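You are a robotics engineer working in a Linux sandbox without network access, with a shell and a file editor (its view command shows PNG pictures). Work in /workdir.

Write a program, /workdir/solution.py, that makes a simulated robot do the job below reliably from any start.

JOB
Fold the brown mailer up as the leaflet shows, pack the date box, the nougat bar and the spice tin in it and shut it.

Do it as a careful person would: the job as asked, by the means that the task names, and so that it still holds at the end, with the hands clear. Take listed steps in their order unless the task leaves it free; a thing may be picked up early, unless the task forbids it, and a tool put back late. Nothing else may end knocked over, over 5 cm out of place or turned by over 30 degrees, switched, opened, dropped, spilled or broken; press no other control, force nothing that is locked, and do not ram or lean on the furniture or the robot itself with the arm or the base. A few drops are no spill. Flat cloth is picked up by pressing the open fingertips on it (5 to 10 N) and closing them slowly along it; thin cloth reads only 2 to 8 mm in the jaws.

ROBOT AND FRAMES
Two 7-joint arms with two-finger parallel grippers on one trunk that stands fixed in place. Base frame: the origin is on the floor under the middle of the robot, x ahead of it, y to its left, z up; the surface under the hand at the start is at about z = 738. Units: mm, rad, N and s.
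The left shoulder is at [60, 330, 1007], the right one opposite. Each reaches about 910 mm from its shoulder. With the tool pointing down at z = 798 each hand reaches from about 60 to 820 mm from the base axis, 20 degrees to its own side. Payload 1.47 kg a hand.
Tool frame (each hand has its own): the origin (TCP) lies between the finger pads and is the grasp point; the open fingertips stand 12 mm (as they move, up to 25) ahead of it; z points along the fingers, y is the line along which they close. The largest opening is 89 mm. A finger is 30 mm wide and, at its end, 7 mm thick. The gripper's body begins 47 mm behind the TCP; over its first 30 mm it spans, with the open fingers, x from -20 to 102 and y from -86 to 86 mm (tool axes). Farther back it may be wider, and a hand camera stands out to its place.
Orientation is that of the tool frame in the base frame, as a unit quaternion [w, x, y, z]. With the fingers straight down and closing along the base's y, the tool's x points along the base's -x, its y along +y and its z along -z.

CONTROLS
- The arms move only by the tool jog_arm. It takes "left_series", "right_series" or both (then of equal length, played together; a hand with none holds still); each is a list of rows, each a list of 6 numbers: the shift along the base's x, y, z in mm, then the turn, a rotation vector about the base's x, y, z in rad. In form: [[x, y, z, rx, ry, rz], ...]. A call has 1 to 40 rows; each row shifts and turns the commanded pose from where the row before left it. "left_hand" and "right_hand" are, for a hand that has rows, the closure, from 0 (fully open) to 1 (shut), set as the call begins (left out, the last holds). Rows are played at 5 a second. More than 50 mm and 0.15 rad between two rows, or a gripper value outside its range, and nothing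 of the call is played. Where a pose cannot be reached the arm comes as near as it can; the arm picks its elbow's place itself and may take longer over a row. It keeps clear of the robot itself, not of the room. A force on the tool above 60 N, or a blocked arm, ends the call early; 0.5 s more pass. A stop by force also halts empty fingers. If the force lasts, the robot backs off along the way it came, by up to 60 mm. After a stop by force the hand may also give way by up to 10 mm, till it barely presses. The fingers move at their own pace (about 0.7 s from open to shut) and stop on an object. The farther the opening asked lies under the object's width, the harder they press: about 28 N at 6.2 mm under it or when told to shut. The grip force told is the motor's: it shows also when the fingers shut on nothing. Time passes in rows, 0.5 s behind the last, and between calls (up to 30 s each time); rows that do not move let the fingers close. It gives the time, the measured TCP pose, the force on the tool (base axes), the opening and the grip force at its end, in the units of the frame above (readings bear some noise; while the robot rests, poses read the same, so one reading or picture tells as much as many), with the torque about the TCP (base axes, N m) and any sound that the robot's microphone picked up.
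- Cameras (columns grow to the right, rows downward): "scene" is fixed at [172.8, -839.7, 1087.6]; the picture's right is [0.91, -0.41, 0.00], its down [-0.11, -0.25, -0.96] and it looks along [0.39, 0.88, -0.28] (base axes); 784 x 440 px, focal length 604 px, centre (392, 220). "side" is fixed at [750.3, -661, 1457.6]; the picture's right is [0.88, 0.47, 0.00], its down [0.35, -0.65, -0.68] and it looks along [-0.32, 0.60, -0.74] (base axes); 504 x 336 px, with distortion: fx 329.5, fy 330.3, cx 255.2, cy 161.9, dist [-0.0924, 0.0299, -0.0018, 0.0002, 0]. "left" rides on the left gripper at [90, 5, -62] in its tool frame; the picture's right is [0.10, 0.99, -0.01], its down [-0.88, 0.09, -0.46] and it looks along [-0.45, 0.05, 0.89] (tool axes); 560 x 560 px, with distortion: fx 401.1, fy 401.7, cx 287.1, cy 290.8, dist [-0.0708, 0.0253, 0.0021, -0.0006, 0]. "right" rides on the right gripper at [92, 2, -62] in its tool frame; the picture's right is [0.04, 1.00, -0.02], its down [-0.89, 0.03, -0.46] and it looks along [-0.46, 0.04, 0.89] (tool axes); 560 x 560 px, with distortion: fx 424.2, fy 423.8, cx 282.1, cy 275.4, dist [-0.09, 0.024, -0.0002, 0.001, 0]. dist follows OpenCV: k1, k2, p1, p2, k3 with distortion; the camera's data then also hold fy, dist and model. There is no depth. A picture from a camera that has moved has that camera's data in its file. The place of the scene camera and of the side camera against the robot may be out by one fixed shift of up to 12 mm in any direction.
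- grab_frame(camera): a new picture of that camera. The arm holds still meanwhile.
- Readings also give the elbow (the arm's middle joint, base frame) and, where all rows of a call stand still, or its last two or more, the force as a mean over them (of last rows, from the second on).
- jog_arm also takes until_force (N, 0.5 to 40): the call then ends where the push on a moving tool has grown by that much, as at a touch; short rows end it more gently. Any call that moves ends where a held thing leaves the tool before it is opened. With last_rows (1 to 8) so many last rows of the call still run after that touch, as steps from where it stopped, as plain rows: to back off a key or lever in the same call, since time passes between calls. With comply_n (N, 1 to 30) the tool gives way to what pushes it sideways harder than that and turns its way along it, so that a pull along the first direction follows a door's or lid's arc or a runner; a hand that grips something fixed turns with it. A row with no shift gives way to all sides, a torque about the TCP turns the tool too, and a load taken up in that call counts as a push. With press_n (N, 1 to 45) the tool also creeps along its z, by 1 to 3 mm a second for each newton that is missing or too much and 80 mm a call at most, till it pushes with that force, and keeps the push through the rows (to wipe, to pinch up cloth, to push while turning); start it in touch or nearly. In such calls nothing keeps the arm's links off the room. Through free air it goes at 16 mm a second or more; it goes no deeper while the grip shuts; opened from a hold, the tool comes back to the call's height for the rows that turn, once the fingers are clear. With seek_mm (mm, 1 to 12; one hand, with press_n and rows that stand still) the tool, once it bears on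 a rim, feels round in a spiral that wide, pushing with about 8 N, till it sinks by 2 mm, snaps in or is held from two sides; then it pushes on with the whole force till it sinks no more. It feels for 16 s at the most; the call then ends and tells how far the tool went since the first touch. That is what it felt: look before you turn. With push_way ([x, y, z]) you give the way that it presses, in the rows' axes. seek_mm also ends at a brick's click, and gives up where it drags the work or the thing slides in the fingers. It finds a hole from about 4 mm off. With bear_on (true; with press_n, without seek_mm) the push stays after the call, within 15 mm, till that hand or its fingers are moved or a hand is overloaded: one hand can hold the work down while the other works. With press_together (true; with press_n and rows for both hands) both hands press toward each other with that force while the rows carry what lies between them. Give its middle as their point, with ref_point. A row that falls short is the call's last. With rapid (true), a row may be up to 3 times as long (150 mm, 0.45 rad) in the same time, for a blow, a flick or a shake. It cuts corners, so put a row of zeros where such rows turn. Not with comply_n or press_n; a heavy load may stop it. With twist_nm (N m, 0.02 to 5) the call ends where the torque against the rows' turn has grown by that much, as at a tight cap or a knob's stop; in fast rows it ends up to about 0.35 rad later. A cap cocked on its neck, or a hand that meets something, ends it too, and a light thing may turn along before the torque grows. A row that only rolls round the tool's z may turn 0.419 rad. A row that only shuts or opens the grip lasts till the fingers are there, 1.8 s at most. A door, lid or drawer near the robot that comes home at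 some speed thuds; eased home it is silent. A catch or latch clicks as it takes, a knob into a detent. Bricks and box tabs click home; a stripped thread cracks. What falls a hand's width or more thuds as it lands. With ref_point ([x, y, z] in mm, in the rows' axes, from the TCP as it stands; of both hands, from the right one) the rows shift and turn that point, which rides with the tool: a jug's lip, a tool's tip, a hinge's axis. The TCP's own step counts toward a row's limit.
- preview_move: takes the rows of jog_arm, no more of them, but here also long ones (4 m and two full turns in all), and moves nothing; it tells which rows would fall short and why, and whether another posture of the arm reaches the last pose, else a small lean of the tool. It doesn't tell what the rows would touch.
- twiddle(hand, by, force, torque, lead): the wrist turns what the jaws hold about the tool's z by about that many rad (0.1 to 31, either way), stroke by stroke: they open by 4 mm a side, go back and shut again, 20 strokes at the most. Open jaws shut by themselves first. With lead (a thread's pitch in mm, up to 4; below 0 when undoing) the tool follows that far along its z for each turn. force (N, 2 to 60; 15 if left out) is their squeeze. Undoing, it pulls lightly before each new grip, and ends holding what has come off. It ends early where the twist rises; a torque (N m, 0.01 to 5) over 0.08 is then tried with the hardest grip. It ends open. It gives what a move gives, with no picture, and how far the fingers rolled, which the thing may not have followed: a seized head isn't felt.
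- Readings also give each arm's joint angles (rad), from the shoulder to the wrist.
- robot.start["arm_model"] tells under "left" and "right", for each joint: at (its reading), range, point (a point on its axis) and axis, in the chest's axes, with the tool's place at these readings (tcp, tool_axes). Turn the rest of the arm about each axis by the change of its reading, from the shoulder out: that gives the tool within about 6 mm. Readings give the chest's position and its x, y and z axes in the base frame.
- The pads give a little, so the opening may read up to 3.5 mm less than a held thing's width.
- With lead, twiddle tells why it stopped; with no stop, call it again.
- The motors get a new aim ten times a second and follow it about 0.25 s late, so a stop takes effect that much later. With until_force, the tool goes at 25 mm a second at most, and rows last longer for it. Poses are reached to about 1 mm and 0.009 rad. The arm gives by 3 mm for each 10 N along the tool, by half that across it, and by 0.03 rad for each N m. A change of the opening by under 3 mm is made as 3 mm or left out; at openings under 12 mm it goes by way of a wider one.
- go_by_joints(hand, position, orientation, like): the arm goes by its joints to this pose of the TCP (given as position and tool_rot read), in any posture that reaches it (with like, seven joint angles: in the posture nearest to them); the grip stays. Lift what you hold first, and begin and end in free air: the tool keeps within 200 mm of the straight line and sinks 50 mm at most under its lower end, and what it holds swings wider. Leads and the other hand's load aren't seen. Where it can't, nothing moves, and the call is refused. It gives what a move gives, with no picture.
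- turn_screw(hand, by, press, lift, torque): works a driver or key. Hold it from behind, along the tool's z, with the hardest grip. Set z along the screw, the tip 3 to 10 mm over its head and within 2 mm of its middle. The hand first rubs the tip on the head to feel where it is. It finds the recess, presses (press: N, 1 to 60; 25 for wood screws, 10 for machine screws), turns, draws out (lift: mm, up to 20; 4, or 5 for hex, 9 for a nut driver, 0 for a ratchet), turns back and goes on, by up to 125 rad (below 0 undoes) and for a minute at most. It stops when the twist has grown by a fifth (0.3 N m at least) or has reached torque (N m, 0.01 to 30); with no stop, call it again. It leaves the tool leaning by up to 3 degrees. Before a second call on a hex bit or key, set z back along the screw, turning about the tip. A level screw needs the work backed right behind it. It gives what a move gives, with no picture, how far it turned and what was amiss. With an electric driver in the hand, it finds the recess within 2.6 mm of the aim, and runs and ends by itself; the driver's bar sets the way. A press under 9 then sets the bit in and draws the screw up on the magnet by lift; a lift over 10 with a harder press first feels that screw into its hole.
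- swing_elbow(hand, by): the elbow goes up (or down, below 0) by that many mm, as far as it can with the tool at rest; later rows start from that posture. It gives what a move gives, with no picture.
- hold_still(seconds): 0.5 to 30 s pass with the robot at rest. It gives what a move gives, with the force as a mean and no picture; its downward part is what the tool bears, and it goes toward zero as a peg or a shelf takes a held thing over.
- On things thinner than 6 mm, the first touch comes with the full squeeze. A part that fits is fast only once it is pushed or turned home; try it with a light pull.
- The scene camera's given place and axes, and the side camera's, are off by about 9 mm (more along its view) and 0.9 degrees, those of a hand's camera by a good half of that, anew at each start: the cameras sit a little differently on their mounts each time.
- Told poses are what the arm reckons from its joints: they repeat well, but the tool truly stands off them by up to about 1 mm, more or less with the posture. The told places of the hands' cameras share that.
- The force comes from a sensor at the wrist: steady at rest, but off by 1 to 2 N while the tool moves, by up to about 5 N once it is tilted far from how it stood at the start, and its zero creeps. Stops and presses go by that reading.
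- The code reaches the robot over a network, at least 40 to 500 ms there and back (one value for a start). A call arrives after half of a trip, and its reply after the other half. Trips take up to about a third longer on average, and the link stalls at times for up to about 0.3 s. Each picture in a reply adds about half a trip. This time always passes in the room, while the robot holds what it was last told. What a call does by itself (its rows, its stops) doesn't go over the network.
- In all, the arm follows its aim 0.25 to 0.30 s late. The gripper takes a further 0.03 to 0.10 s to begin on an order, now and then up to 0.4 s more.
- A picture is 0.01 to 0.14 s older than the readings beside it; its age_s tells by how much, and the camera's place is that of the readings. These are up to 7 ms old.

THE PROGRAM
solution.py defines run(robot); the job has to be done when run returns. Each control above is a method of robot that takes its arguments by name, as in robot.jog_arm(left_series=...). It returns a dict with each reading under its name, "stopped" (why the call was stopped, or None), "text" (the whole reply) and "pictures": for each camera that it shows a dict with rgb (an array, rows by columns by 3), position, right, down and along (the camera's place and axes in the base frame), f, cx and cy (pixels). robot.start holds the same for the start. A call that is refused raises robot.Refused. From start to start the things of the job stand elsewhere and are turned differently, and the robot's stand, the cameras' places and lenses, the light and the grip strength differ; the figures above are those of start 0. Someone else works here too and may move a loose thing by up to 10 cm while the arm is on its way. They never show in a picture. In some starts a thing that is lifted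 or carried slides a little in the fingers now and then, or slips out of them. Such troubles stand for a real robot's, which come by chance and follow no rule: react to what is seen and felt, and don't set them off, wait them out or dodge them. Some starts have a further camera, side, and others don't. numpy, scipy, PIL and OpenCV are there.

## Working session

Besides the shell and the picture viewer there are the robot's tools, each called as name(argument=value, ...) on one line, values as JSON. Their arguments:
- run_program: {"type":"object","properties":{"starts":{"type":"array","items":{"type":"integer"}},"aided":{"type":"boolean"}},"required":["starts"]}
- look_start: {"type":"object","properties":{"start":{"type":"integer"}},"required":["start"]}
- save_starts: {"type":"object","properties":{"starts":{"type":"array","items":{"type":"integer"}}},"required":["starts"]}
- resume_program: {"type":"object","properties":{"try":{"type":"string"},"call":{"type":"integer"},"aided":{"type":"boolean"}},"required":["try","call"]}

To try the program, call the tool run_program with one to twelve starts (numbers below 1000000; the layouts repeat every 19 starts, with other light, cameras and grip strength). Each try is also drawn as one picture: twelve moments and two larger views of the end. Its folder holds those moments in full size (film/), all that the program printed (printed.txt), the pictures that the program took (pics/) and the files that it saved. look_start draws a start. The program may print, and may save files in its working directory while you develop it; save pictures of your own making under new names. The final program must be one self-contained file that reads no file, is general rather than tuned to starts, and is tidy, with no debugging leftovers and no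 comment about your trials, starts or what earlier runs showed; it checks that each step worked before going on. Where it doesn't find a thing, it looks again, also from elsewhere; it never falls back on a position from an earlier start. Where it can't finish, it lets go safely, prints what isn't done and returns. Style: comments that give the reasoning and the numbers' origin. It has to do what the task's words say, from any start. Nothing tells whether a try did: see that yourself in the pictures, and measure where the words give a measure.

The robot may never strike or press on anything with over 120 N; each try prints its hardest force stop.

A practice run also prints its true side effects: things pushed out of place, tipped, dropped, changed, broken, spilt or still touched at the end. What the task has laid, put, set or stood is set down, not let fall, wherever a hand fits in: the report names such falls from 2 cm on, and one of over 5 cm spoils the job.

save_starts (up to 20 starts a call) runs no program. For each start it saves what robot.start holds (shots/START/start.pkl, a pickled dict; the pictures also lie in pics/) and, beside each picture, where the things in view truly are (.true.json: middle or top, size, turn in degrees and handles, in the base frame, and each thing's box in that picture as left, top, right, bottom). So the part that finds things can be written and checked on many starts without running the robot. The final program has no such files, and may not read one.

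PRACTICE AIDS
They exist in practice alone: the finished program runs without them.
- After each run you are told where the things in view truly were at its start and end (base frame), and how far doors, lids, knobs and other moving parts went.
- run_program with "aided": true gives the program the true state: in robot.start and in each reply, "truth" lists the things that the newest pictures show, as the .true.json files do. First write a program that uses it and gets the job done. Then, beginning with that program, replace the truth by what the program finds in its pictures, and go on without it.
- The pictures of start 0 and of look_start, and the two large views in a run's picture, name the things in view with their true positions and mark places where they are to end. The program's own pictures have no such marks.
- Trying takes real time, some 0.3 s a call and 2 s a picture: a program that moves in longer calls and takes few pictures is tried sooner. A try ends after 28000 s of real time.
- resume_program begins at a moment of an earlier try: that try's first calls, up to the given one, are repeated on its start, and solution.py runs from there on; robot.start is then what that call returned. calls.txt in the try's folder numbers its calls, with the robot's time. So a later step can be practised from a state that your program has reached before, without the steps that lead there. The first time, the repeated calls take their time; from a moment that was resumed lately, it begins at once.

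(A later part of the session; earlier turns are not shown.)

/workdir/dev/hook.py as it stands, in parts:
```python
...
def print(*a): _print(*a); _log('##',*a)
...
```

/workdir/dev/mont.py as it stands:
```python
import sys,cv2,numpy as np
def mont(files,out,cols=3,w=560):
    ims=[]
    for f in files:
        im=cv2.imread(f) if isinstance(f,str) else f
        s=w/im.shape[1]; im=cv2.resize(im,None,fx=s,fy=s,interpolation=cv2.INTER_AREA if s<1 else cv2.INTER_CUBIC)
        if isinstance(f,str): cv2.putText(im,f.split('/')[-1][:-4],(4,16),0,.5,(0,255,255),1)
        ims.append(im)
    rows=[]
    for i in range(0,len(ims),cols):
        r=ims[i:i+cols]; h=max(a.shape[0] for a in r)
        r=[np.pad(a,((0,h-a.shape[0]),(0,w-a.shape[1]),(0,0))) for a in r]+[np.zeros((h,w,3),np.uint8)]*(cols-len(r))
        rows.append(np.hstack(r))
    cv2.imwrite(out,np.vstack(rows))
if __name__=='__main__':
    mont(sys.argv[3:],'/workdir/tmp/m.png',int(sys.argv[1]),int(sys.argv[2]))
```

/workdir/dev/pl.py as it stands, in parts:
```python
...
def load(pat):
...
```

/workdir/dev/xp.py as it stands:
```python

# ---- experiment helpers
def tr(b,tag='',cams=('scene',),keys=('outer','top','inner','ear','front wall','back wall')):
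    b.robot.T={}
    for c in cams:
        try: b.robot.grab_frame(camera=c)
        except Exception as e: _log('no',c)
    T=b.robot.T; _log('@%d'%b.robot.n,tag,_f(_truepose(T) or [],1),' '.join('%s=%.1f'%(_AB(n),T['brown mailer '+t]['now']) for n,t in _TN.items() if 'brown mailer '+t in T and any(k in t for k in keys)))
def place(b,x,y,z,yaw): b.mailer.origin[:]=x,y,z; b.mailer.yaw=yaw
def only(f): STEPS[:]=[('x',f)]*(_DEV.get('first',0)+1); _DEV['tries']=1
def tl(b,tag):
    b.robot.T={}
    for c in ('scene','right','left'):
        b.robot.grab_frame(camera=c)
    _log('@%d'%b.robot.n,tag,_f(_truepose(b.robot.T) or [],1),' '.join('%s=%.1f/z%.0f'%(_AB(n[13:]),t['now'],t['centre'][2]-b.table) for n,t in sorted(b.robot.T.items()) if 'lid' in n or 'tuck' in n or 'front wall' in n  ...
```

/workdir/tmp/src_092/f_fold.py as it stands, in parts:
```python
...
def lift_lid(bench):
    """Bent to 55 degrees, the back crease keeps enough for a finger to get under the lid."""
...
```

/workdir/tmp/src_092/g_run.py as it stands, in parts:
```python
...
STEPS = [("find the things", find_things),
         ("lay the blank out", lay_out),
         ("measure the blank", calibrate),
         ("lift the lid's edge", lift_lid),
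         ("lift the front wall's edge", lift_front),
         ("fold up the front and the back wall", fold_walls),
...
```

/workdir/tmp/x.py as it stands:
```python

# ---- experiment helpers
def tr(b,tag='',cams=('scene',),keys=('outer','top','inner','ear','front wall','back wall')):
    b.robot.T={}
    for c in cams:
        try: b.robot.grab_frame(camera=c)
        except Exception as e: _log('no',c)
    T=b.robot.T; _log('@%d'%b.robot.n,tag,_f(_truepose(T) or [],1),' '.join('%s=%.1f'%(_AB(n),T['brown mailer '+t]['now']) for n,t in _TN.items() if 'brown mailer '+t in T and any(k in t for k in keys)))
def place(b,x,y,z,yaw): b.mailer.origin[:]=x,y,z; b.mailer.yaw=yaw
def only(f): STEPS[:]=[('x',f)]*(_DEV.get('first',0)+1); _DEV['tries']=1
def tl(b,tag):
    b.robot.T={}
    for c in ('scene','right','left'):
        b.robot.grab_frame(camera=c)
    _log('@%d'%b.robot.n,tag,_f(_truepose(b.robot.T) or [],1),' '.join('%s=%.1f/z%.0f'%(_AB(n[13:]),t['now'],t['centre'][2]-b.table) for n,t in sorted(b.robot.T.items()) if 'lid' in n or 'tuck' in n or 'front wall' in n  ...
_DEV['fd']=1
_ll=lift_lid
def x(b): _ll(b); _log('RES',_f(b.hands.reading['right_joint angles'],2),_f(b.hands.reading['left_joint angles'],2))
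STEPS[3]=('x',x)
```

```bash
cd /workdir && cat > dev/jt.py <<'E'
import pickle,json,sys,glob,numpy as np
for d in sum((sorted(glob.glob('runs/'+p+'*')) for p in sys.argv[2:]),[]):
    P=pickle.load(open(d+'/pics.pkl','rb')); S=json.load(open(d+'/states.json'))
    out=[]
    for k in sys.argv[1].split(','):
        if k not in S: continue
        p=next((p for p in P if p['n']>S[k]['call'] and 'reading' in p),None)
        if p: out.append(k+':'+' '.join('%s(%.1f,%.1f,%.1f)'%(h[0],*p['reading'][h+'_joint angles'][:3]) for h in('left','right')))
    print(d[5:],' | '.join(out))
E
python dev/jt.py 3,4,5,9 092; python dev/jt.py 3,4,5,9 088_start115 088_start116 088_start102; python dev/jt.py 11,13,16 092_start122 092_start133 092_start127 092_start118; grep -n -B4 -A1 "steps farther" runs/092_start132/log.txt | cut -c1-200; grep -n -B5 -A3 "^ 238 " runs/092_start132/log.txt | cut -c1-150
```

```text
092_start118 3:l(0.3,0.1,-0.1) r(0.6,0.1,-0.3) | 4:l(0.3,0.1,-0.1) r(2.1,0.1,-1.9) | 5:l(0.1,0.1,0.1) r(2.2,-1.0,-1.2) | 9:l(0.4,0.1,-0.2) r(0.5,0.0,-0.1)
092_start120 3:l(0.3,0.2,-0.1) r(0.7,0.1,-0.3) | 4:l(0.4,0.2,-0.2) r(0.8,0.0,-0.6) | 5:l(0.1,0.2,0.0) r(0.6,0.0,-0.3) | 9:l(0.4,0.2,-0.3) r(1.6,0.5,-1.5)
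092_start122 3:l(0.6,0.2,-0.4) r(0.3,0.1,0.0) | 4:l(1.2,0.3,-1.1) r(1.7,-0.3,-1.3) | 5:l(1.0,0.2,-0.8) r(1.8,-0.5,-1.3) | 9:l(2.1,-0.6,-1.7) r(2.0,-0.1,-1.5)
092_start124 3:l(0.3,0.1,-0.1) r(0.5,0.1,-0.1)
092_start125 3:l(0.3,0.2,-0.1) r(0.6,0.1,-0.2) | 4:l(2.2,-0.4,-1.9) r(2.1,-0.0,-1.8) | 5:l(2.2,-0.4,-1.9) r(2.2,-1.2,-1.2) | 9:l(0.4,0.2,-0.2) r(0.5,0.0,-0.1)
092_start127 3:l(0.2,0.1,0.0) r(0.0,0.1,0.3) | 4:l(0.2,0.1,0.0) r(0.0,0.0,0.2) | 5:l(-0.0,0.2,0.2) r(-0.1,0.0,0.4) | 9:l(0.4,0.1,-0.2) r(0.4,0.1,0.0)
092_start128 3:l(0.2,0.1,-0.0) r(0.4,0.1,-0.1) | 4:l(2.1,-0.8,-1.6) r(2.1,0.1,-1.9) | 5:l(2.1,-0.7,-1.6) r(2.0,-0.8,-1.3) | 9:l(0.5,0.2,-0.3) r(0.5,0.0,-0.1)
092_start129 3:l(0.3,0.1,-0.1) r(0.2,0.1,0.2) | 4:l(0.4,0.1,-0.2) r(2.1,0.0,-1.9) | 5:l(0.2,0.1,0.0) r(2.2,-1.1,-1.2) | 9:l(0.4,0.1,-0.2) r(0.5,0.1,-0.1)
092_start132 3:l(0.3,0.1,-0.1) r(0.3,0.1,0.1) | 4:l(0.3,0.1,-0.1) r(2.2,0.1,-1.9) | 5:l(0.1,0.1,0.1) r(2.2,-1.1,-1.2) | 9:l(0.4,0.1,-0.2) r(0.4,0.0,-0.1)
092_start133 3:l(0.3,0.1,-0.1) r(0.3,0.1,0.1) | 4:l(0.4,0.2,-0.2) r(0.1,-0.0,0.2) | 5:l(0.2,0.2,0.0) r(-0.1,-0.0,0.3) | 9:l(0.5,0.2,-0.3) r(0.4,0.0,0.0)
088_start115 3:l(-0.8,0.3,1.1) r(0.4,-0.0,-0.1) | 4:l(-0.7,0.2,1.0) r(0.4,-0.0,-0.1) | 5:l(-0.8,0.3,1.0) r(0.2,-0.1,0.0) | 9:l(-0.1,0.2,0.3) r(0.6,0.0,-0.2)
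088_start116 3:l(0.5,0.2,-0.3) r(0.4,-0.0,-0.1) | 4:l(0.5,0.2,-0.3) r(0.3,-0.0,-0.0) | 5:l(0.4,0.2,-0.2) r(0.2,-0.0,0.1) | 9:l(0.7,0.2,-0.6) r(0.5,0.0,-0.1)
088_start102 3:l(0.0,0.2,0.2) r(0.4,-0.0,-0.1) | 4:l(0.0,0.2,0.2) r(0.3,-0.0,-0.1) | 5:l(-0.1,0.2,0.4) r(0.2,-0.0,0.1) | 9:l(0.2,0.2,0.0) r(0.5,0.0,-0.1)
092_start122 11:l(1.5,-0.3,-1.1) r(2.2,-0.6,-1.8) | 13:l(1.3,-0.7,-1.2) r(2.5,-0.3,-2.2) | 16:l(2.1,-0.7,-1.7) r(1.9,0.5,-1.7)
092_start133 11:l(0.7,-0.0,-0.4) r(0.4,0.2,-0.2) | 13:l(2.6,-1.0,-2.1) r(0.3,0.2,-0.1) | 16:l(2.1,-0.7,-1.6) r(0.5,0.0,-0.1)
092_start127 11:l(0.6,-0.1,-0.4) r(0.4,0.2,-0.1) | 13:l(1.4,0.5,-1.4) r(-0.0,0.7,0.1) | 16:l(1.4,0.5,-1.3) r(0.4,0.1,0.1)
092_start118 11:l(0.5,-0.0,-0.3) r(0.5,0.2,-0.3) | 13:l(0.4,1.0,-0.9) r(0.4,0.2,-0.2) | 16:l(1.1,0.3,-1.1) r(0.5,0.0,-0.1)
237- 245 hold_down:1137/bear_down t432 L[171.9 3.6 7.5]F[-3 -2 30]w89.6/1 
238- 246 fold:1121/look t433 L[171.9 4.1 7.3]F[-4 -2 30]w89.6/2.2 R[-149.1 0.5 258.1]F[-0 -1 0]w88.8/0 
239-@247 look [519.4 0.5 748.8 88.7]  sh[0.67 0.67 0.67 0.67 0.21 0.48] F=24 B=12
240- 248 sweep_front:1224 t441 L[172.3 3.9 7.4]F[-3 -2 30]w89.6/2.4 R[-0.3 -117.0 145.6]F[-0 -1 0]w0.0/23 right hand OOR: row 29 (row 29: joint 1 at its end (1 is at the shoulder); short by 3.0 mm and
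241:## Setback while trying to fold up the front and the back wall: row 1 steps farther than a row can; nothing moved
242- 250 ease_off:581 t442 L[172.3 3.9 7.4]F[-3 -2 30]w89.6/2.1 R[-0.3 -116.1 144.3]F[-0 -0 0]w18.0/0 
224- 233 lift_front:1207/lift t405 L[-8.8 53.0 6.0]F[-0 -0 1]w0.0/22 
225- 234 lift_front:1208 t407 L[-12.2 14.6 3.6]F[0 -1 0]w0.0/23 
226- 235 ease_off:581 t409 L[-13.2 14.8 2.9]F[0 -1 1]w18.0/0 
227- 236 free:730/lift t410 L[-13.1 15.2 92.4]F[-0 -0 0]w18.0/0.1 
228- 237 ease_off:581 t411 R[-23.6 -131.2 98.3]F[0 -0 0]w18.0/0.2 
229: 238 free:730/lift t413 R[-25.6 -131.9 168.2]F[-0 -1 0]w18.0/0 right hand OOR: row 3 (row 3: joint 1 at its end (1 is at the shoulder); short by 2
230- 239 let_go:745 t420 L[231.2 -25.8 148.8]F[0 -0 0]w18.0/0 R[-228.7 -32.6 150.6]F[0 -0 0]w18.0/0.1 
231- 240 lift_front:1211/look t423 R[-149.2 -0.0 258.4]F[0 -0 0]w88.8/0.2 
232-@241 look [519.5 0.7 748.8 88.7]  sh[0.69 0.68 0.69 0.68 0.24 0.50] F=25 B=12
```

```bash
cd /workdir && cat > tmp/x1.py <<'E'
def x(b):
    place(b,525.4,29.3,732.1,89.8)
    tr(b,'jam',cams=('scene','side','right','left'))
STEPS[9]=('x',x)
E
cat dev/xp.py tmp/x1.py > tmp/x.py; dev/mk first=9 last=9 tries=1 run=092_start120 extra=tmp/x.py; sed -n 465,470p runs/092_start120/calls.txt | cut -c1-100
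```

```text
resume at call 423
465 924.1 s jog_arm
466 925.7 s jog_arm
467 926.9 s jog_arm
468 928.0 s jog_arm
469 930.6 s jog_arm
470 932.5 s jog_arm
```

resume_program(try="092_start120", call=468, aided=true)

```text
start 120: the program ran to its end; ended at 929 s after 4 calls; force stops 0; side effects: parcel is still touched; parcel right front ear is still touched; parcel right back ear is still touched; parcel right side is still touched; parcel left side is still touched; parcel left inner is still touched; picture: runs/093_start120/film.png
truly, at the start (base frame, mm): brown mailer middle [457.0, -199.0, 734.0], turned -104.0 degrees; date box middle [783.0, -395.0, 741.0], turned -21.0 degrees; brown mailer inside top [461.0, -200.0, 735.0], turned -104.0 degrees; nougat bar middle [568.0, 219.0, 741.0], turned -138.0 degrees; spice tin middle [551.0, -430.0, 742.0], turned 22.0 degrees; brown mailer right inner wall middle [411.0, -378.0, 734.0], turned to 0.0 degrees (shut 90.0, open 0.0); brown mailer right wall top middle [419.0, -347.0, 734.0], turned to 0.0 degrees (shut 90.0, open 0.0); brown mailer right outer wall middle [427.0, -315.0, 734.0], turned to -0.0 degrees (shut 90.0, open 0.0); brown mailer right back ear middle [510.0, -329.0, 734.0], turned to 0.0 degrees (shut 90.0, open 0.0); brown mailer right front ear middle [347.0, -287.0, 734.0], turned to -0.0 degrees (shut 90.0, open 0.0); brown mailer right lid wing middle [597.0, -339.0, 734.0], turned to 0.0 degrees (shut 90.0, open 0.0); brown mailer back wall middle [540.0, -221.0, 734.0], turned to -0.0 degrees (shut 90.0, open 0.0); brown mailer left front ear middle [403.0, -70.0, 734.0], turned to -0.0 degrees (shut 90.0, open 0.0); brown mailer left inner wall middle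 [503.0, -21.0, 734.0], turned to 0.0 degrees (shut 90.0, open 0.0); brown mailer left wall top middle [495.0, -52.0, 734.0], turned to 0.0 degrees (shut 90.0, open 0.0); brown mailer front wall middle [374.0, -178.0, 734.0], turned to -0.0 degrees (shut 90.0, open 0.0)
truly, at the end (base frame, mm): brown mailer middle [526.0, 29.0, 734.0], turned 90.0 degrees; date box middle [710.0, -399.0, 741.0], turned -90.0 degrees; brown mailer inside top [522.0, 29.0, 735.0], turned 90.0 degrees; nougat bar middle [618.0, 313.0, 741.0], turned 135.0 degrees; brown mailer left inner wall middle [526.0, -42.0, 772.0], turned to 107.2 degrees (shut 90.0, open 0.0); brown mailer left outer wall middle [526.0, -61.0, 763.0], turned to 90.0 degrees (shut 90.0, open 0.0); brown mailer left wall top middle [526.0, -59.0, 794.0], turned to 41.2 degrees (shut 90.0, open 0.0); brown mailer right front ear middle [558.0, 117.0, 762.0], turned to 89.4 degrees (shut 90.0, open 0.0); brown mailer left front ear middle [558.0, -58.0, 762.0], turned to 90.3 degrees (shut 90.0, open 0.0); brown mailer right outer wall middle [526.0, 148.0, 742.0], turned to 17.5 degrees (shut 90.0, open 0.0); brown mailer right back ear middle [487.0, 117.0, 767.0], turned to 89.5 degrees (shut 90.0, open 0.0); brown mailer left back ear middle [487.0, -57.0, 767.0], turned to 91.3 degrees (shut 90.0, open 0.0); brown mailer right wall top middle [526.0, 179.0, 752.0], turned to 1.0 degrees (shut 90.0, open 0.0); brown mailer front wall middle [583.0, 29.0, 762.0], turned to 89.3 degrees (shut 90.0, open 0.0); brown mailer right inner wall middle [526.0, 209.0, 763.0], turned to 1.1 degrees (shut 90.0, open 0.0); brown mailer back wall middle [463.0, 29.0, 762.0], turned to 75.9 degrees (shut 90.0, open 0.0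)
truly, parts that move: brown mailer right inner wall turns from 90 (shut) to 0 (open) degrees: 0 at the start, 0 to 6.8 on the way, 1.1 at the end; brown mailer right wall top turns from 90 (shut) to 0 (open) degrees: 0 at the start, -0.3 to 7.9 on the way, 1 at the end; brown mailer right outer wall turns from 90 (shut) to 0 (open) degrees: -0 at the start, -0.7 to 85.4 on the way, 17.5 at the end; brown mailer right back ear turns from 90 (shut) to 0 (open) degrees: 0 at the start, -0.1 to 149.4 on the way, 89.5 at the end; brown mailer right front ear turns from 90 (shut) to 0 (open) degrees: -0 at the start, -0.6 to 150.3 on the way, 89.4 at the end; brown mailer right lid wing turns from 90 (shut) to 0 (open) degrees: 0 at the start, 0 to 0 on the way, 0 at the end; brown mailer back wall turns from 90 (shut) to 0 (open) degrees: -0 at the start, -0 to 128.2 on the way, 75.9 at the end; brown mailer left front ear turns from 90 (shut) to 0 (open) degrees: -0 at the start, -0.8 to 154 on the way, 90.3 at the end
The mailer is folded, packed and shut.
```

```bash
cd /workdir && cat runs/093*/log.txt | cut -c1-250; ls runs/093*/pics; python dev/pl.py 093 2 640
```

```text
== 9 x (try 0) call 423 t928
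@427 jam [526.2 29.2 90.0] F=89.3 B=75.8 LFE=89.4 LBE=89.5 LO=17.7 LT=1.0 LI=1.1 RFE=90.3 RBE=91.4 RO=90.1 RT=41.2 RI=107.0
## The mailer is folded, packed and shut.
## end t928 real 4 cpu 1
523_scene.json
523_scene.png
524_side.json
524_side.png
525_right.json
525_right.png
526_left.json
526_left.png
```

```bash
cd /workdir
dev/st 092_start120 9 1 150 | sed -n '1,26p' | sed -E 's/ t[0-9]+ / /'; grep -h -A12 "^== 9 .*try 0" runs/092*/log.txt runs/088*/log.txt | grep -c xxx; for d in runs/092* runs/088* runs/077*; do echo -n "$(basename $d): "; awk '/^== /{s=$2} (s==8||s==9) && p && /^@/{printf "%s:%s,%s ", s, $(NF-(s==9?2:1)), $(NF-(s==9?1:0))} {p=($2 ~ /^hold_upright:.*look/ && q); q=($2 ~ /^hold_upright:.*lift/)}' $d/log.txt; echo; done | grep ":.*F=" | cut -c1-150
```

```text
== 9 fold the right side wall (try 1) call 497 t984
 498 hold_upright:1338/look R[-150.2 0.0 256.9]F[1 -0 0]w88.8/0.1 
@499 look [527.9 38.1 732.1 91.3]  sh[0.29 0.50 0.28 0.50] F=82 B=71 LO=38 RO=50 RT=47 RI=64
 500 pinch_ears:1322 L[86.6 0.3 29.6]F[-1 -0 0]w39.9/0 
 501 pinch_ears:1324 L[87.0 0.4 13.4]F[-0 0 0]w16.0/0.1 
 502 pinch:1315/grip L[86.8 0.4 14.2]F[-0 -0 1]w3.1/21 
 503 hold_upright:1343 L[85.2 -2.7 13.1]F[-0 1 14]w2.7/21 
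 504 hold_upright:1344/bear_down L[85.5 -3.1 10.1]F[-1 -1 12]w2.7/21 
 505 roll_inner_wall:1404/look L[85.9 -2.1 8.5]F[-0 -2 12]w2.7/21 R[-149.4 0.2 256.8]F[1 -0 -0]w88.8/0 
@506 look [526.4 38.0 732.1 92.1]  sh[0.49 0.50] F=80 B=80 LO=38 RO=50 RT=47 RI=64
 507 roll_inner_wall:1405 L[87.1 -2.0 4.4]F[0 -0 13]w2.7/21 R[-51.3 -7.9 58.2]F[-1 -0 -0]w88.8/0 
 508 roll_inner_wall:1408 L[88.3 -2.1 4.1]F[2 2 16]w2.7/21 R[-62.9 -7.3 55.3]F[0 -0 -1]w65.9/0.4 
 509 roll_inner_wall:1408 L[88.6 -2.6 3.8]F[2 0 15]w2.7/20 R[-72.6 -6.5 55.4]F[0 -0 -1]w44.3/0.4 
 510 roll_inner_wall:1417 L[88.5 -2.6 3.8]F[1 -0 15]w2.7/21 R[-72.0 -3.3 35.9]F[0 -0 1]w44.3/0.2 
 511 roll_inner_wall:1417 L[88.3 -2.5 3.8]F[1 0 15]w2.7/20 R[-76.1 -3.4 19.8]F[1 -1 0]w35.9/0.4 
 512 roll_inner_wall:1417 L[88.2 -2.5 3.7]F[1 -0 15]w2.7/21 R[-77.4 -3.1 8.1]F[2 -0 0]w33.2/0.4 
 513 lock_inner_wall:1427 L[87.4 -2.4 3.8]F[1 1 16]w2.7/20 R[-86.9 -3.2 7.0]F[2 -1 -0]w9.7/23 
 514 lock_inner_wall:1435/grip L[87.2 -2.4 3.7]F[-0 -0 16]w2.7/21 R[-86.7 -3.1 7.9]F[2 -0 -0]w13.7/0 
 515 lock_inner_wall:1437 L[86.5 -1.5 3.7]F[-1 2 16]w3.1/21 R[-87.2 34.3 27.6]F[3 -2 -0]w13.7/1 
 516 lock_inner_wall:1438 L[87.0 -2.5 3.7]F[-1 -0 15]w2.7/20 R[-85.8 27.4 17.4]F[2 0 2]w13.7/0.3 stopped in row 13 (right hand): touch
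 517 lock_inner_wall:1439 L[86.6 -2.9 3.8]F[-2 -1 13]w3.1/21 R[-87.6 -3.7 21.2]F[2 0 -1]w13.7/0.5 
 518 lock_inner_wall:1444 L[86.6 -2.8 3.8]F[-2 -0 14]w3.1/21 R[-87.9 -3.2 7.0]F[2 -0 1]w13.7/0.4 
 519 lock_inner_wall:1427 L[87.7 -3.1 3.7]F[-0 -1 14]w3.1/21 R[-87.2 -2.9 6.8]F[2 1 -0]w9.2/24 
 520 lock_inner_wall:1435/grip L[87.6 -3.2 3.7]F[-0 -1 14]w3.1/21 R[-87.3 -3.0 7.2]F[2 -0 0]w13.7/0 
 521 lock_inner_wall:1437 L[86.3 -1.9 3.5]F[-2 1 14]w3.1/21 R[-88.0 34.6 27.1]F[3 -2 -0]w13.7/0.9 
 522 lock_inner_wall:1438 L[86.9 -2.7 3.6]F[-1 -0 15]w2.7/21 R[-85.6 28.2 18.0]F[2 -0 2]w13.7/0.1 stopped in row 13 (right hand): touch
0
092_start118: 8:F=84,B=85 9:F=86,B=86 
092_start120: 8:F=86,B=85 9:F=82,B=85 9:F=88,B=87 
092_start122: 8:F=84,B=85 9:F=86,B=86 
092_start125: 8:F=85,B=85 9:F=82,B=82 9:F=85,B=87 
092_start127: 8:F=82,B=85 8:F=90,B=87 8:F=85,B=83 8:F=86,B=86 9:F=85,B=85 
092_start128: 8:F=82,B=83 8:F=83,B=81 8:F=84,B=83 8:F=84,B=86 9:F=83,B=81 9:F=84,B=87 
092_start129: 8:F=85,B=85 9:F=87,B=86 
092_start132: 8:F=84,B=82 8:F=85,B=84 9:F=83,B=85 9:F=81,B=84 9:F=89,B=87 9:F=87,B=85 
092_start133: 8:F=85,B=84 9:F=81,B=82 9:F=88,B=88 
088_start102: 8:F=89,B=85 8:F=82,B=84 8:F=83,B=84 8:F=88,B=86 9:F=80,B=81 9:F=88,B=86 
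088_start106: 8:F=84,B=84 9:F=88,B=84 
088_start110: 8:F=85,B=84 9:F=83,B=84 9:F=87,B=85 
088_start115: 8:F=83,B=83 8:F=81,B=85 8:F=91,B=88 8:F=87,B=86 9:F=81,B=83 9:F=80,B=81 9:F=88,B=89 9:F=88,B=86 
088_start116: 8:F=87,B=85 9:F=87,B=84 
088_start117: 8:F=84,B=84 9:F=83,B=85 9:F=86,B=84 
077_start57: 8:F=85,B=84 9:F=82,B=82 9:F=86,B=86 
077_start62: 8:F=87,B=85 9:F=82,B=84 9:F=84,B=85 
077_start66: 8:F=84,B=84 9:F=85,B=86 
077_start67: 8:F=86,B=85 9:F=86,B=85 
077_start71: 8:F=87,B=82 8:F=83,B=86 8:F=85,B=86 9:F=87,B=86 
077_start74: 8:F=82,B=84 8:F=86,B=86 9:F=85,B=85 
```

```bash
cd /workdir && cat src/e_goods.py; sed -n '1,/^STEPS/p' src/g_run.py
```

```text
# ---------------------------------------------------------------------------------------------
# Handling the goods

GRIP_Z = 8.0     # fingertips above a good's foot: any deeper and they don't fit into the box
CARRY_Z = 95.0   # a good that is carried at this height clears the box's rim by 26 mm
TOUCH = 0.35     # empty jaws read a grip force of up to 0.3 N
FIRM = 0.95      # the least grip force that carries the date box, which weighs 0.8 N
REACH = 625.0    # the largest stretch that is asked of an arm


def outline(good, margin=0.0):
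    """Points all round a good's footprint."""
    x, y = np.clip(np.multiply(cos_sin(np.arange(0, 360, 22.5)), np.sqrt(2)), -1, 1)
    local = np.c_[x * (good.length / 2 + margin), y * (good.width / 2 + margin)]
    return good.centre + local @ rotation((0, 0, good.yaw))[:2, :2].T


def choose_grip(bench, name):
    """The hand and the pose that take a good across its width. The hand leans along the good
    only as far as its reach demands, and keeps camera and knuckles over bare table if it can."""
    good = bench.goods[name]
    ways = np.arange(0, 360, 30) if name == "spice tin" else good.yaw + np.array([0, 180])
    options = []
    for way in ways:
        along, across = np.array(cos_sin(way)), np.array(cos_sin(way + 90))
        knuckle = np.outer(good.width / 2 + np.arange(14, 50, 5), across)
        room = np.r_[np.outer(range(70, 150, 10), along), knuckle, -knuckle]
        crowded = np.sum(~bench.bare(good.centre + room))
        # Beyond 20 degrees toward the camera, the camera would touch the table.
        for hand, lean in product(HANDS, range(-45, 21, 5)):
            middle = bearing(hand, good.centre)
            turn = nearest(way, middle)
            grip = pose(*good.centre, bench.table + GRIP_Z + abs(lean) / 8, turn, lean * along,
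                        good.width)
            if (abs(turn - middle) <= 150 and SIDE[hand] * good.centre[1] > -100
                    and max(stretch(hand, grip), stretch(hand, raised(grip, 110))) <= REACH):
                options.append((3 * abs(lean) + 1.5 * crowded + abs(turn - middle) / 40
                                + stretch(hand, grip) / 50, hand, grip))
    if not options:
        raise Setback(f"the {name} is out of reach")
    return min(options, key=lambda option: option[0])[1:]


def holds(bench, hand):
    """The jaws are never told to shut fully on a good, so any force means that it is there."""
    return bench.hands.squeeze(hand) > TOUCH


def close_gently(bench, hand, name):
    """A carton can crack when the jaws are asked for 0.8 mm less than where they first touch it,
    so they creep up on it and stop after 0.4 to 0.55 mm. They make no step under 3 mm, and so open
    again before each one. Closings come out light and firm by turns; the last has to be firm."""
    opening = max(bench.goods[name].width, GOODS[name][1]) + 2.0
    least, touches = opening - 12, []
    while opening > least:
        bench.hands.grip(hand, opening + 3.3)
        bench.hands.grip(hand, opening)
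        touches.append(bench.hands.squeeze(hand))
        if max(touches[-3:]) <= TOUCH:   # at most, one finger has nudged it toward the middle
            touches = []
        deep = len(touches) >= 15 or len(touches) >= 10 and np.mean(touches[-4:]) > FIRM
        if deep and touches[-1] > max(FIRM, max(touches[-3:]) - 0.4):
            return
        opening -= 0.015 if deep else 0.04 if touches else 0.15
    raise Setback(f"the {name} isn't between the fingers")


def look_closely(bench, hand, name, above):
    """A lamp's glare can hide a good from one place; 50 mm to the side, it has moved off."""
    sideways = np.r_[50 * tool_frame(above)[1][:2, 1], np.zeros(7)]
    for place in (above, raised(above, 40) + sideways, raised(above, 40) - sideways):
        good = find_good(name, bench.view({hand: place}), bench.table)
        if good is not None:
            return good
    return None


def take_hold(bench, name):
    """Grip a good. Gives the hand."""
    hand = None
    for _ in range(4):
        if hand:
            bench.go(hand, raised(bench.hands.aim[hand], 60))
        hand, grip = choose_grip(bench, name)
        # Someone may move it while the arm is on its way, so the last look is from just above.
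        for height in (110, 40):
            before = bench.goods[name]
            good = look_closely(bench, hand, name, raised(grip, height))
            if good is None:
                bench.survey()
                hand = None
                break
            bench.goods[name] = good
            shift = good.centre - before.centre
            turn = 0 if name == "spice tin" else nearest(good.yaw - before.yaw, 0, 180)
            if np.linalg.norm(shift) > 25 or abs(turn) > 12:
                break
            grip = grip + np.r_[shift, 0, turn, np.zeros(5)]
        else:
            break
    else:
        raise Setback(f"the {name} isn't where it was seen")
    bench.go(hand, raised(grip, 35))
    if bench.go(hand, grip, good.width + 26, until_force=4) and bench.where(hand)[2] > 15:
        raise Setback(f"a finger met something above the {name}")
    if name == "spice tin":
        bench.hands.grip(hand, good.width - 6)
    else:
        close_gently(bench, hand, name)
    return hand


def carry(bench, hand, path, speed):
    bench.go(hand, path, speed=speed)
    if not holds(bench, hand):
        raise Setback("the good slipped out of the fingers")


def put_down(bench, hand, place, highest, play=9.0):
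    """Lower the held good to the pose place until it bears. If that is no more than highest
    above place, the jaws open by play and leave it, slowly so as to take nothing along."""
    bench.go(hand, raised(place, -2), until_force=4)
    if bench.hands.measured(hand)[2] > place[2] + highest:
        raise Setback("the good met something on its way down")
    bench.hands.grip(hand, bench.hands.opening(hand) + play)
    bench.go(hand, raised(bench.hands.aim[hand], 24), speed=12)


@contextmanager
def picked_up(bench, name):
    """Gives the hand that holds a good 30 mm above the table. After a setback, whatever may
    still be in that hand is set down where it came from."""
    hand = take_hold(bench, name)
    grip = bench.hands.aim[hand]
    try:
        carry(bench, hand, raised(grip, 30), 40)
        if bench.hands.squeeze(hand) < FIRM and not bench.tries:
            raise Setback("the grip is too slack for carrying")
        yield hand
    except Setback:
        here = bench.hands.aim[hand]
        if np.linalg.norm((here - grip)[:2]) > 10:
            bench.go(hand, [raised(p, bench.table + CARRY_Z - p[2]) for p in (here, grip)])
        put_down(bench, hand, grip, CARRY_Z)
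        raise


# ---------------------------------------------------------------------------------------------
# Laying the work out

CELL = 5.0   # the table is mapped in cells this wide
CORNER = np.array([150.0, -750.0])
CELLS = CORNER + CELL * np.stack(np.meshgrid(np.arange(170), np.arange(300)), -1)
# Where the hands come low beside the mailer while they fold it at the spot.
ELBOW_ROOM = [(355, 215), (515, 285), (675, 215), (675, -215), (515, -285), (355, -215)]
# Inner corners of the blank's outline: between the ears and the side flaps, and behind the wings.
NOOKS = np.array(rectangle(-140, 140, -58.5, 58.5) + [(WING_X, 217.5), (-WING_X, 217.5)])


def covered(polygons):
    """A map of the cells within these polygons."""
    cells = np.zeros(CELLS.shape[:2], np.uint8)
    for polygon in polygons:
        cv2.fillPoly(cells, [np.round((polygon - CORNER) / CELL).astype(np.int32)], 1)
    return cells > 0


def distance(cells, places):
    """How far each of the places is from the nearest marked cell."""
    index = np.moveaxis((places - CORNER) / CELL, -1, 0)[::-1]
    return map_coordinates(distance_transform_edt(~cells) * CELL, index, order=1)


def route(bench):
    """The blank on its way to the spot. It is slid first and turned there, because there its
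    circle is clear of the robot and of the leaflet."""
    mailer = bench.mailer
    start = mailer.to_base(PIVOT)
    end = Mailer(bench.spot + (0, 0, start[2]), SPOT_YAW).to_base(PIVOT)
    stages = [(pivot, mailer.yaw)
              for pivot in np.linspace(start, end, int(np.linalg.norm(end - start) / 15) + 2)]
    stages += [(end, yaw)
               for yaw in np.linspace(mailer.yaw, SPOT_YAW, int(abs(SPOT_YAW - mailer.yaw) / 5) + 2)]
    return [Mailer(pivot - rotation((0, 0, yaw)) @ PIVOT, yaw) for pivot, yaw in stages]


def swept(bench):
    """The cells that the blank, or a finger in one of its nooks, passes on that way."""
    shapes = [panel.outline for panel in PANELS.values()]
    shapes += [nook + np.sign(nook) * np.array(rectangle(0, 44, 0, 44)) for nook in NOOKS]
    return covered(stage.to_base(np.insert(shape, 2, 0, axis=1))[:, :2]
                   for stage in route(bench) for shape in shapes)


def free_place(bench, name, hand):
    """A place for a good on the bare table, out of the way and within that hand's easy reach."""
    good = bench.goods[name]
    table = binary_closing(bench.bare(CELLS) | covered([outline(good, 20)]), iterations=2)
    taken = (~table | swept(bench) | covered([ELBOW_ROOM])
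             | covered(outline(other, 20) for other in bench.goods.values() if other is not good))
    places = CELLS[::2, ::2].reshape(-1, 2)
    radius = np.linalg.norm(places - SHOULDER[hand][:2], axis=1)
    places = places[(radius > 300) & (radius < 660) & (SIDE[hand] * places[:, 1] > 230)]
    options = []
    for yaw in (0, 45, 90, 135):
        rim = outline(good._replace(centre=0, yaw=yaw))
        room = distance(taken, places[:, None] + rim).min(1)
        worth = np.minimum(room, 30) - np.linalg.norm(places - good.centre, axis=1) / 50
        options.append((worth.max(), room[worth.argmax()], yaw, *places[worth.argmax()]))
    _, room, yaw, *centre = max(options)
    if room < 10:
        raise Setback(f"there is no free place for the {name}")
    return good._replace(centre=np.array(centre), yaw=yaw)


def set_aside(bench, name):
    free_place(bench, name, choose_grip(bench, name)[0])   # pick nothing up without a place for it
    with picked_up(bench, name) as hand:
        good = free_place(bench, name, hand)
        lifted = bench.hands.aim[hand]
        middle = bearing(hand, good.centre)
        turn = nearest(good.yaw, np.clip(lifted[3], middle - 55, middle + 55), 180)
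        lean = rotation((0, 0, turn - lifted[3]))[:2, :2] @ lifted[4:6]
        over = np.r_[good.centre, lifted[2], turn, lean, lifted[6:]]
        carry(bench, hand, over, 120)
        put_down(bench, hand, raised(over, -30), 12)
    bench.goods[name] = good
    bench.go(hand, raised(over, 90))


def aside(bench, hand):
    """A pose from which a hand sees the middle of the table without being in the other's way."""
    return pose(500, SIDE[hand] * 260, bench.table + 330, SIDE[hand] * 90)


def in_nook(mailer, nook, turn=0, gap=0.0, z=0.0):
    """Shut fingertips in a nook of the blank, turned against it by some half turns. It is always
    their narrow side that faces the ear, because a finger's broad back rides up on an ear."""
    off = np.sign(nook) * (HALF_FINGER + gap, PAD + gap)
    return pose(*mailer.to_base(np.r_[nook + off, z]), mailer.yaw + turn)


def next_stroke(bench):
    """The two opposite nooks by which the hands take the blank farthest along its route, and
    that part of the route. The left hand stays left of the right one, so the arms never cross.
    The nooks behind the wings swing out over the table's edge, so they are the last resort."""
    whole, options = route(bench), []
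    for choice in (NOOKS[:4], NOOKS):
        for nooks in (pair for pair in product(choice, choice) if all(pair[0] * pair[1] < 0)):
            stages = []
            for stage in whole:
                left, right = (in_nook(stage, nook, gap=14) for nook in nooks)
                needed = max(stretch("left", left), stretch("right", right))
                if needed > REACH or left[1] - right[1] < 120:
                    break
                stages.append(stage)
            options.append((len(stages) - needed / 1000, dict(zip(HANDS, nooks)), stages))
        _, nooks, stages = max(options, key=lambda option: option[0])
        if len(stages) > 2:
            return nooks, stages
    raise Setback("the blank is out of reach")


def half_turns(hand, nook, stages):
    """The turn of the fingers in a nook that keeps the wrist within its range, and the camera,
    which sticks out by 112 mm, farthest from the leaflet ahead and the robot behind."""
    def awkward(turn):
        poses = [in_nook(stage, nook, turn) for stage in stages]
        return (max(168, *(abs(p[3] - bearing(hand, p)) for p in poses)),
                max(150, *(abs(p[0] + 112 * cos_sin(p[3])[0] - 480) for p in poses)),
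                abs(poses[0][3] - SIDE[hand] * 90))

    return min(range(-540, 361, 180), key=awkward)


def slide_blank(bench):
    """A fingertip in each of two opposite nooks cages the blank, so it follows the hands however
    well it slides on the table."""
    def fingers(hand, mailer, gap, z):
        return in_nook(mailer, nooks[hand], turns[hand], gap, z)

    nooks, stages = next_stroke(bench)
    turns = {hand: half_turns(hand, nooks[hand], stages) for hand in HANDS}
    pictures = bench.view({hand: fingers(hand, bench.mailer, 14, 130) for hand in HANDS})
    if fit_mailer(bench.mailer, pictures, tolerance=8) < 0.4:
        return   # it was moved meanwhile, and the next survey tells where to
    bench.hands.move({hand: [fingers(hand, bench.mailer, 14, z) for z in (60, 30, 8)]
                      for hand in HANDS}, dict.fromkeys(HANDS, 0))
    # Where the nook lies beyond the table's edge, the finger meets nothing.
    level = dict.fromkeys(HANDS, 0.2)
    for hand in HANDS:
        if bench.go(hand, fingers(hand, bench.mailer, 14, -5), speed=15, until_force=3):
            level[hand] = bench.where(hand)[2] - 0.4
        bench.hands.resync(hand)
    if max(level.values()) < 8:
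        bench.hands.move({hand: [fingers(hand, bench.mailer, gap, level[hand]) for gap in (14, 0)]
                          for hand in HANDS}, speed=30)
        bench.hands.move({hand: [fingers(hand, stage, 0, level[hand]) for stage in stages]
                          + [fingers(hand, stages[-1], gap, level[hand]) for gap in (0, 3, 6)]
                          for hand in HANDS}, until_force=15)
    bench.hands.move({hand: raised(bench.hands.aim[hand], 100) for hand in HANDS})


def feel_height(bench):
    """Set the open fingers on the blank's middle, to learn how high the table is."""
    pivot = bench.mailer.to_base(PIVOT)
    hand = "left" if pivot[1] > 0 else "right"
    on = pose(*pivot, SIDE[hand] * 90, opening=FULL)
    bench.hands.move({hand: raised(on, 150), OTHER[hand]: aside(bench, OTHER[hand])},
                     dict.fromkeys(HANDS, FULL), speed=220)
    bench.go(hand, raised(on, 35))
    if not bench.go(hand, raised(on, -25), until_force=4):
        raise Setback("the fingers didn't meet the blank")
    bench.mailer.origin[2] += bench.where(hand)[2] - CARD
    bench.hands.lift(hand, 120)


def calibrate(bench):
    """The cameras' told places are some 5 mm out, and the folds need about 2. The flat blank,
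    seen from three sides and heights, is the target that shows how each camera really sits."""
    feel_height(bench)
    pictures = []
    middle = np.clip(bench.mailer.to_base(PIVOT)[1], -60, 60)
    for x, y, z, turn in ((450, 150, 300, -165), (570, 150, 260, -15), (490, 130, 190, 90)):
        pictures += bench.view({hand: pose(x, middle + side * y, bench.table + z, side * turn)
                                for hand, side in SIDE.items()})
    search_mailer(bench.mailer, pictures, (120, 120), 40)
    if fit_mailer(bench.mailer, pictures, mounts=list(bench.mounts.values())) < 0.4:
        raise Setback("the blank's edges don't show well enough")


def find_things(bench):
    bench.unwind()
    bench.survey(blank=True)
    calibrate(bench)


def lay_out(bench):
    """Set aside the goods that are in the way or hard to reach, and bring the blank to the spot."""
    for _ in range(8):
        bench.survey(blank=True)
        placed = (np.linalg.norm((bench.mailer.origin - bench.spot)[:2]) < 14
                  and abs(bench.mailer.yaw - SPOT_YAW) < 7)
        needed = swept(bench) | covered([ELBOW_ROOM] * int(placed))
        in_the_way = [name for name, good in bench.goods.items()
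                      if distance(needed, outline(good)).min() < (1 if placed else 12)
                      or placed and choose_grip(bench, name)[1][4:6].any()]
        for name in in_the_way:
            bench.hands.move({hand: aside(bench, hand) for hand in HANDS}, speed=220)
            set_aside(bench, name)
        if not in_the_way:
            if placed:
                return
            slide_blank(bench)
    raise Setback("the blank doesn't come to lie free at the spot")


# ---------------------------------------------------------------------------------------------
# Packing and shutting

AT_THE_BACK = 22.0   # with the date box's middle behind this y, the nougat bar fits before it
# About half of the difference in likeness between each good and card.
STANDS_OUT = {"date box": 0.2, "nougat bar": 0.17, "spice tin": 0.9}


def seen_in_box(bench, hand, name):
    """Where a good lies in the box, as its y; told by its colour from above. Card in the box's
    shade can pass for pink or orange, so only what stands out from the card round it counts."""
    bench.look(hand, view=np.add(ABOVE, (20 * bench.tries, 0, 0, 20 * bench.tries)))
    picture = bench.picture(hand)
    grid = np.array(list(product(range(-80, 81), range(-54, 55), [CARD + GOODS_HEIGHT])))
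    points = bench.mailer.to_base(grid)
    likeness = picture.sample(picture.likeness[name], points)
    coloured = ((picture.sample(picture.coloured[name], points) > 0.5)
                & (likeness > np.median(likeness) + STANDS_OUT[name]))
    if coloured.sum() < COLOUR_SHARE[name] * np.prod(GOODS[name]):
        raise Setback(f"the {name} doesn't show in the box")
    return np.percentile(grid[coloured, 1], [3, 97]).mean()


def push_back(bench, hand):
    """The wide knuckles let the date box down only in the middle of the box. Fingers that open
    between it and the front wall then push it to the back, without pushing the box about."""
    def fingers(y, z, lean, opening):
        return bench.at(hand, 0, y, z, 90, (0, lean), opening)

    bench.go(hand, [fingers(-30, z, 8, 0) for z in (190, 75, 75)] + [fingers(-37, 30, 8, 0)], 0)
    if bench.go(hand, fingers(-37, 15, 8, 0), until_force=5) and bench.where(hand)[2] > 19:
        bench.hands.lift(hand, 160)   # the fingers came down on it
        return
    for opening, lean in ((14, 4), (35, 0)):
        bench.go(hand, [fingers(opening / 2 - 34 - lean / 2, 15, lean, opening)] * 2, opening)
    bench.go(hand, [fingers(-16, z, 0, 26) for z in (15, 190)], 26)


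def slid(bench, hand, name):
    """How far a long good has slid toward the hand's camera, which sees that end's lower edge."""
    if name == "spice tin":
        return 0.0
    good, picture = bench.goods[name], bench.picture(hand)
    tcp, axes = tool_frame(bench.hands.measured(hand))
    foot = np.array(list(product(range(20, 90), (-8, 0, 8), [tip_reach(good.width) + GRIP_Z])))
    coloured = picture.sample(picture.coloured[name], tcp + foot @ axes.T) > 0.5
    return np.clip(foot[coloured, 0].max() - good.length / 2, -20, 20) if coloured.any() else 0.0


def seat(bench, name):
    """The y and the height for a good. The date box lies at the back, the nougat bar before it
    and the tin on top of the two, all clear of the flaps that come down inside the walls. If the
    date box has stayed in front, the nougat bar goes on it and the tin behind it."""
    if name == "date box":
        return -3, CARD
    dates = bench.packed["date box"]
    if name == "nougat bar":
        return (-19, CARD) if dates > AT_THE_BACK else (np.clip(dates, -25, 12), CARD + GOODS_HEIGHT)
    return (12, CARD + GOODS_HEIGHT) if dates > AT_THE_BACK else (26, CARD)


def put_in(bench, name):
    y, floor = seat(bench, name)
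    with picked_up(bench, name) as hand:
        lifted = bench.hands.aim[hand]
        turn = 0 if name == "spice tin" else np.copysign(90, SIDE[hand] * lifted[3])
        fingers = partial(bench.at, hand, turn=turn, opening=bench.goods[name].width)
        bench.look(OTHER[hand], view=AFAR)
        carry(bench, hand, [raised(lifted, bench.table + CARRY_Z - lifted[2]),
                            fingers(220, -15, CARRY_Z), fingers(0, -15, CARRY_Z)], 120)
        bench.look(OTHER[hand], view=AFAR)
        place = fingers(0, y, floor + GRIP_Z, point=(slid(bench, hand, name), 0, 0))
        bench.go(hand, raised(place, 30), speed=60)
        # Jaws that open by more than 5 mm across the box wedge themselves in it.
        put_down(bench, hand, place, GOODS_HEIGHT + 2, 4.0 if turn else 9.0)
    bench.go(hand, [raised(place, 75), fingers(20, -30, 200)], speed=100)
    bench.rest(OTHER[hand])
    return hand


def pack(bench, name):
    hand = "left"
    if bench.tries or bench.goods[name] is None:
        with suppress(Setback):   # a good that has fallen into the box doesn't show on the table
            bench.survey()
        bench.let_go()
    if bench.goods[name] is not None:
        hand = put_in(bench, name)
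    y = seen_in_box(bench, hand, name)
    for _ in range(2):
        if name == "date box" and y <= AT_THE_BACK:
            push_back(bench, hand)
            y = seen_in_box(bench, hand, name)
    bench.rest(hand)
    bench.packed[name] = y
    del bench.goods[name]


def on_lid(bench, angle, along, opening, lean=0.0, off=0.0):
    """The right hand's rear fingertip on the lid, which is open by angle, this far along from
    its crease."""
    c, s = cos_sin(angle)
    off += CARD / 2
    return bench.at("right", 0, WALL_Y - along * c + off * s, HINGE_Z + along * s + off * c,
                    90, (0, lean), opening, (0, -opening / 2, 0))


def tuck_in(bench, wide):
    """The right hand goes astride the ridge of the lid, which is open by the angle wide. Its rear
    finger brings the lid down, and its front finger bends the tuck flap in past the front wall."""
    rear = partial(on_lid, bench)

    def behind(angle, off=0.0):
        return rear(angle, np.interp(angle, [38, 70, 110, 130], [93, 87, 87, 94]), FULL,
                    np.interp(angle, [70, 120], [10, 25]), off)

    def straddle(angle, tuck, lean):
        """So deep over the ridge that the front fingertip bends the tuck flap to this angle."""
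        (c, s), (flap_c, flap_s) = cos_sin(angle - lean), cos_sin(tuck - angle + lean)
        depth = (56 - 1.5 / s - 1.5 / flap_s) / (c / s + flap_c / flap_s)
        return rear(angle, LID - (depth + 1.5 * c) / s, 56, lean)

    def go(path, opening=None, **options):
        bench.go("right", path, opening, **options)
        if np.linalg.norm(bench.hands.force("right")) > 14:   # the creases resist with up to 6 N
            raise Setback("the lid is jammed")

    clear = rear(max(wide, 90), 105, FULL) - rear(max(wide, 90), 0, FULL)
    go([bench.at("right", 150, 60, 260, 90), behind(wide, 15) + clear, behind(wide, 15)], FULL)
    go([behind(angle) for angle in np.linspace(wide, 38, 10)], speed=60)
    go([rear(38, 93, 56, 10)] * 2, 56)
    tuck = TUCKED + 2 + 3 * bench.tries   # the lid yields by a few degrees of that
    go([straddle(38, *bend) for bend in np.linspace((50, 10), (tuck, 0), 8)])
    # The hand turns with the lid, because a finger that slid along the sprung flap would lock it.
    # Once the flap's end is under the rim, the hand moves on toward the front and lets it go.
    go([straddle(angle, tuck, angle - 38) for angle in range(35, 22, -3)])
    go([rear(angle, along, 56, lean) for angle, along, lean in
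        ((22, 62, -17), (17, 72, -8), (10, 82, 0), (5, 92, 0))], speed=25)
    for opening in (38, 20, 0):
        go(rear(4, 92, opening), opening, speed=20)


def shut_lid(bench):
    """The left hand lies on a side wall and holds the box, and the right one shuts the lid. The
    left fingertips keep to the wall's outer half, since the lid's edge passes close by it."""
    bench.look("right", "lid")
    bench.go("left", [bench.at("left", 220, -30, 130, 0, (20, 0))]
             + [bench.at("left", x, -2, z, -90, (82, 0), 50, (-HALF_FINGER, 0, 0))
                for x, z in ((130, 80), (EAR_X + 1, 66))], 50)
    bench.hands.bear_down("left", 30)
    wide = 90 - bench.look("right", "lid")
    if wide > 20:
        tuck_in(bench, wide)
    else:
        bench.go("right", [raised(on_lid(bench, wide, 92, 0), by) for by in (90, 10)], 0)
    bench.go("right", on_lid(bench, -6, 92, 0), speed=10, until_force=20)
    down = bench.where("right")[2] < RIM + 2
    bench.hands.wait(15)
    # Only the tuck flap's friction keeps the lid down, and a lid that is let go fast jumps up.
    bench.go("right", raised(bench.hands.aim["right"], 16), speed=2)
    bench.hands.lift("right", 30)
    bench.hands.lift("left", 30)
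    bench.let_go()
    bench.mailer.folds.update({"lid": 90, "tuck": 90})
    if bench.look("right", "lid") < 83 or not down:
        raise Setback("the lid doesn't stay down")
    bench.let_go()


# ---------------------------------------------------------------------------------------------
# The job

STEPS = [("find the things", find_things),
```

```bash
cd /workdir; diff -rq src tmp/src_092; cat dev/ed.py; ls runs | tail -2
```

```text
def edit(f,*pairs):
    """(old,new) or (from,upto|None,new)"""
    f='/workdir/src/'+f; s=open(f).read()
    for p in pairs:
        if len(p)==2:
            assert s.count(p[0])==1,(f,p[0],s.count(p[0])); s=s.replace(*p)
        else:
            a=s.index(p[0]); b=s.index(p[1],a) if p[1] else len(s); s=s[:a]+p[2]+s[b:]
    open(f,'w').write(s)
092_start133
093_start120
```

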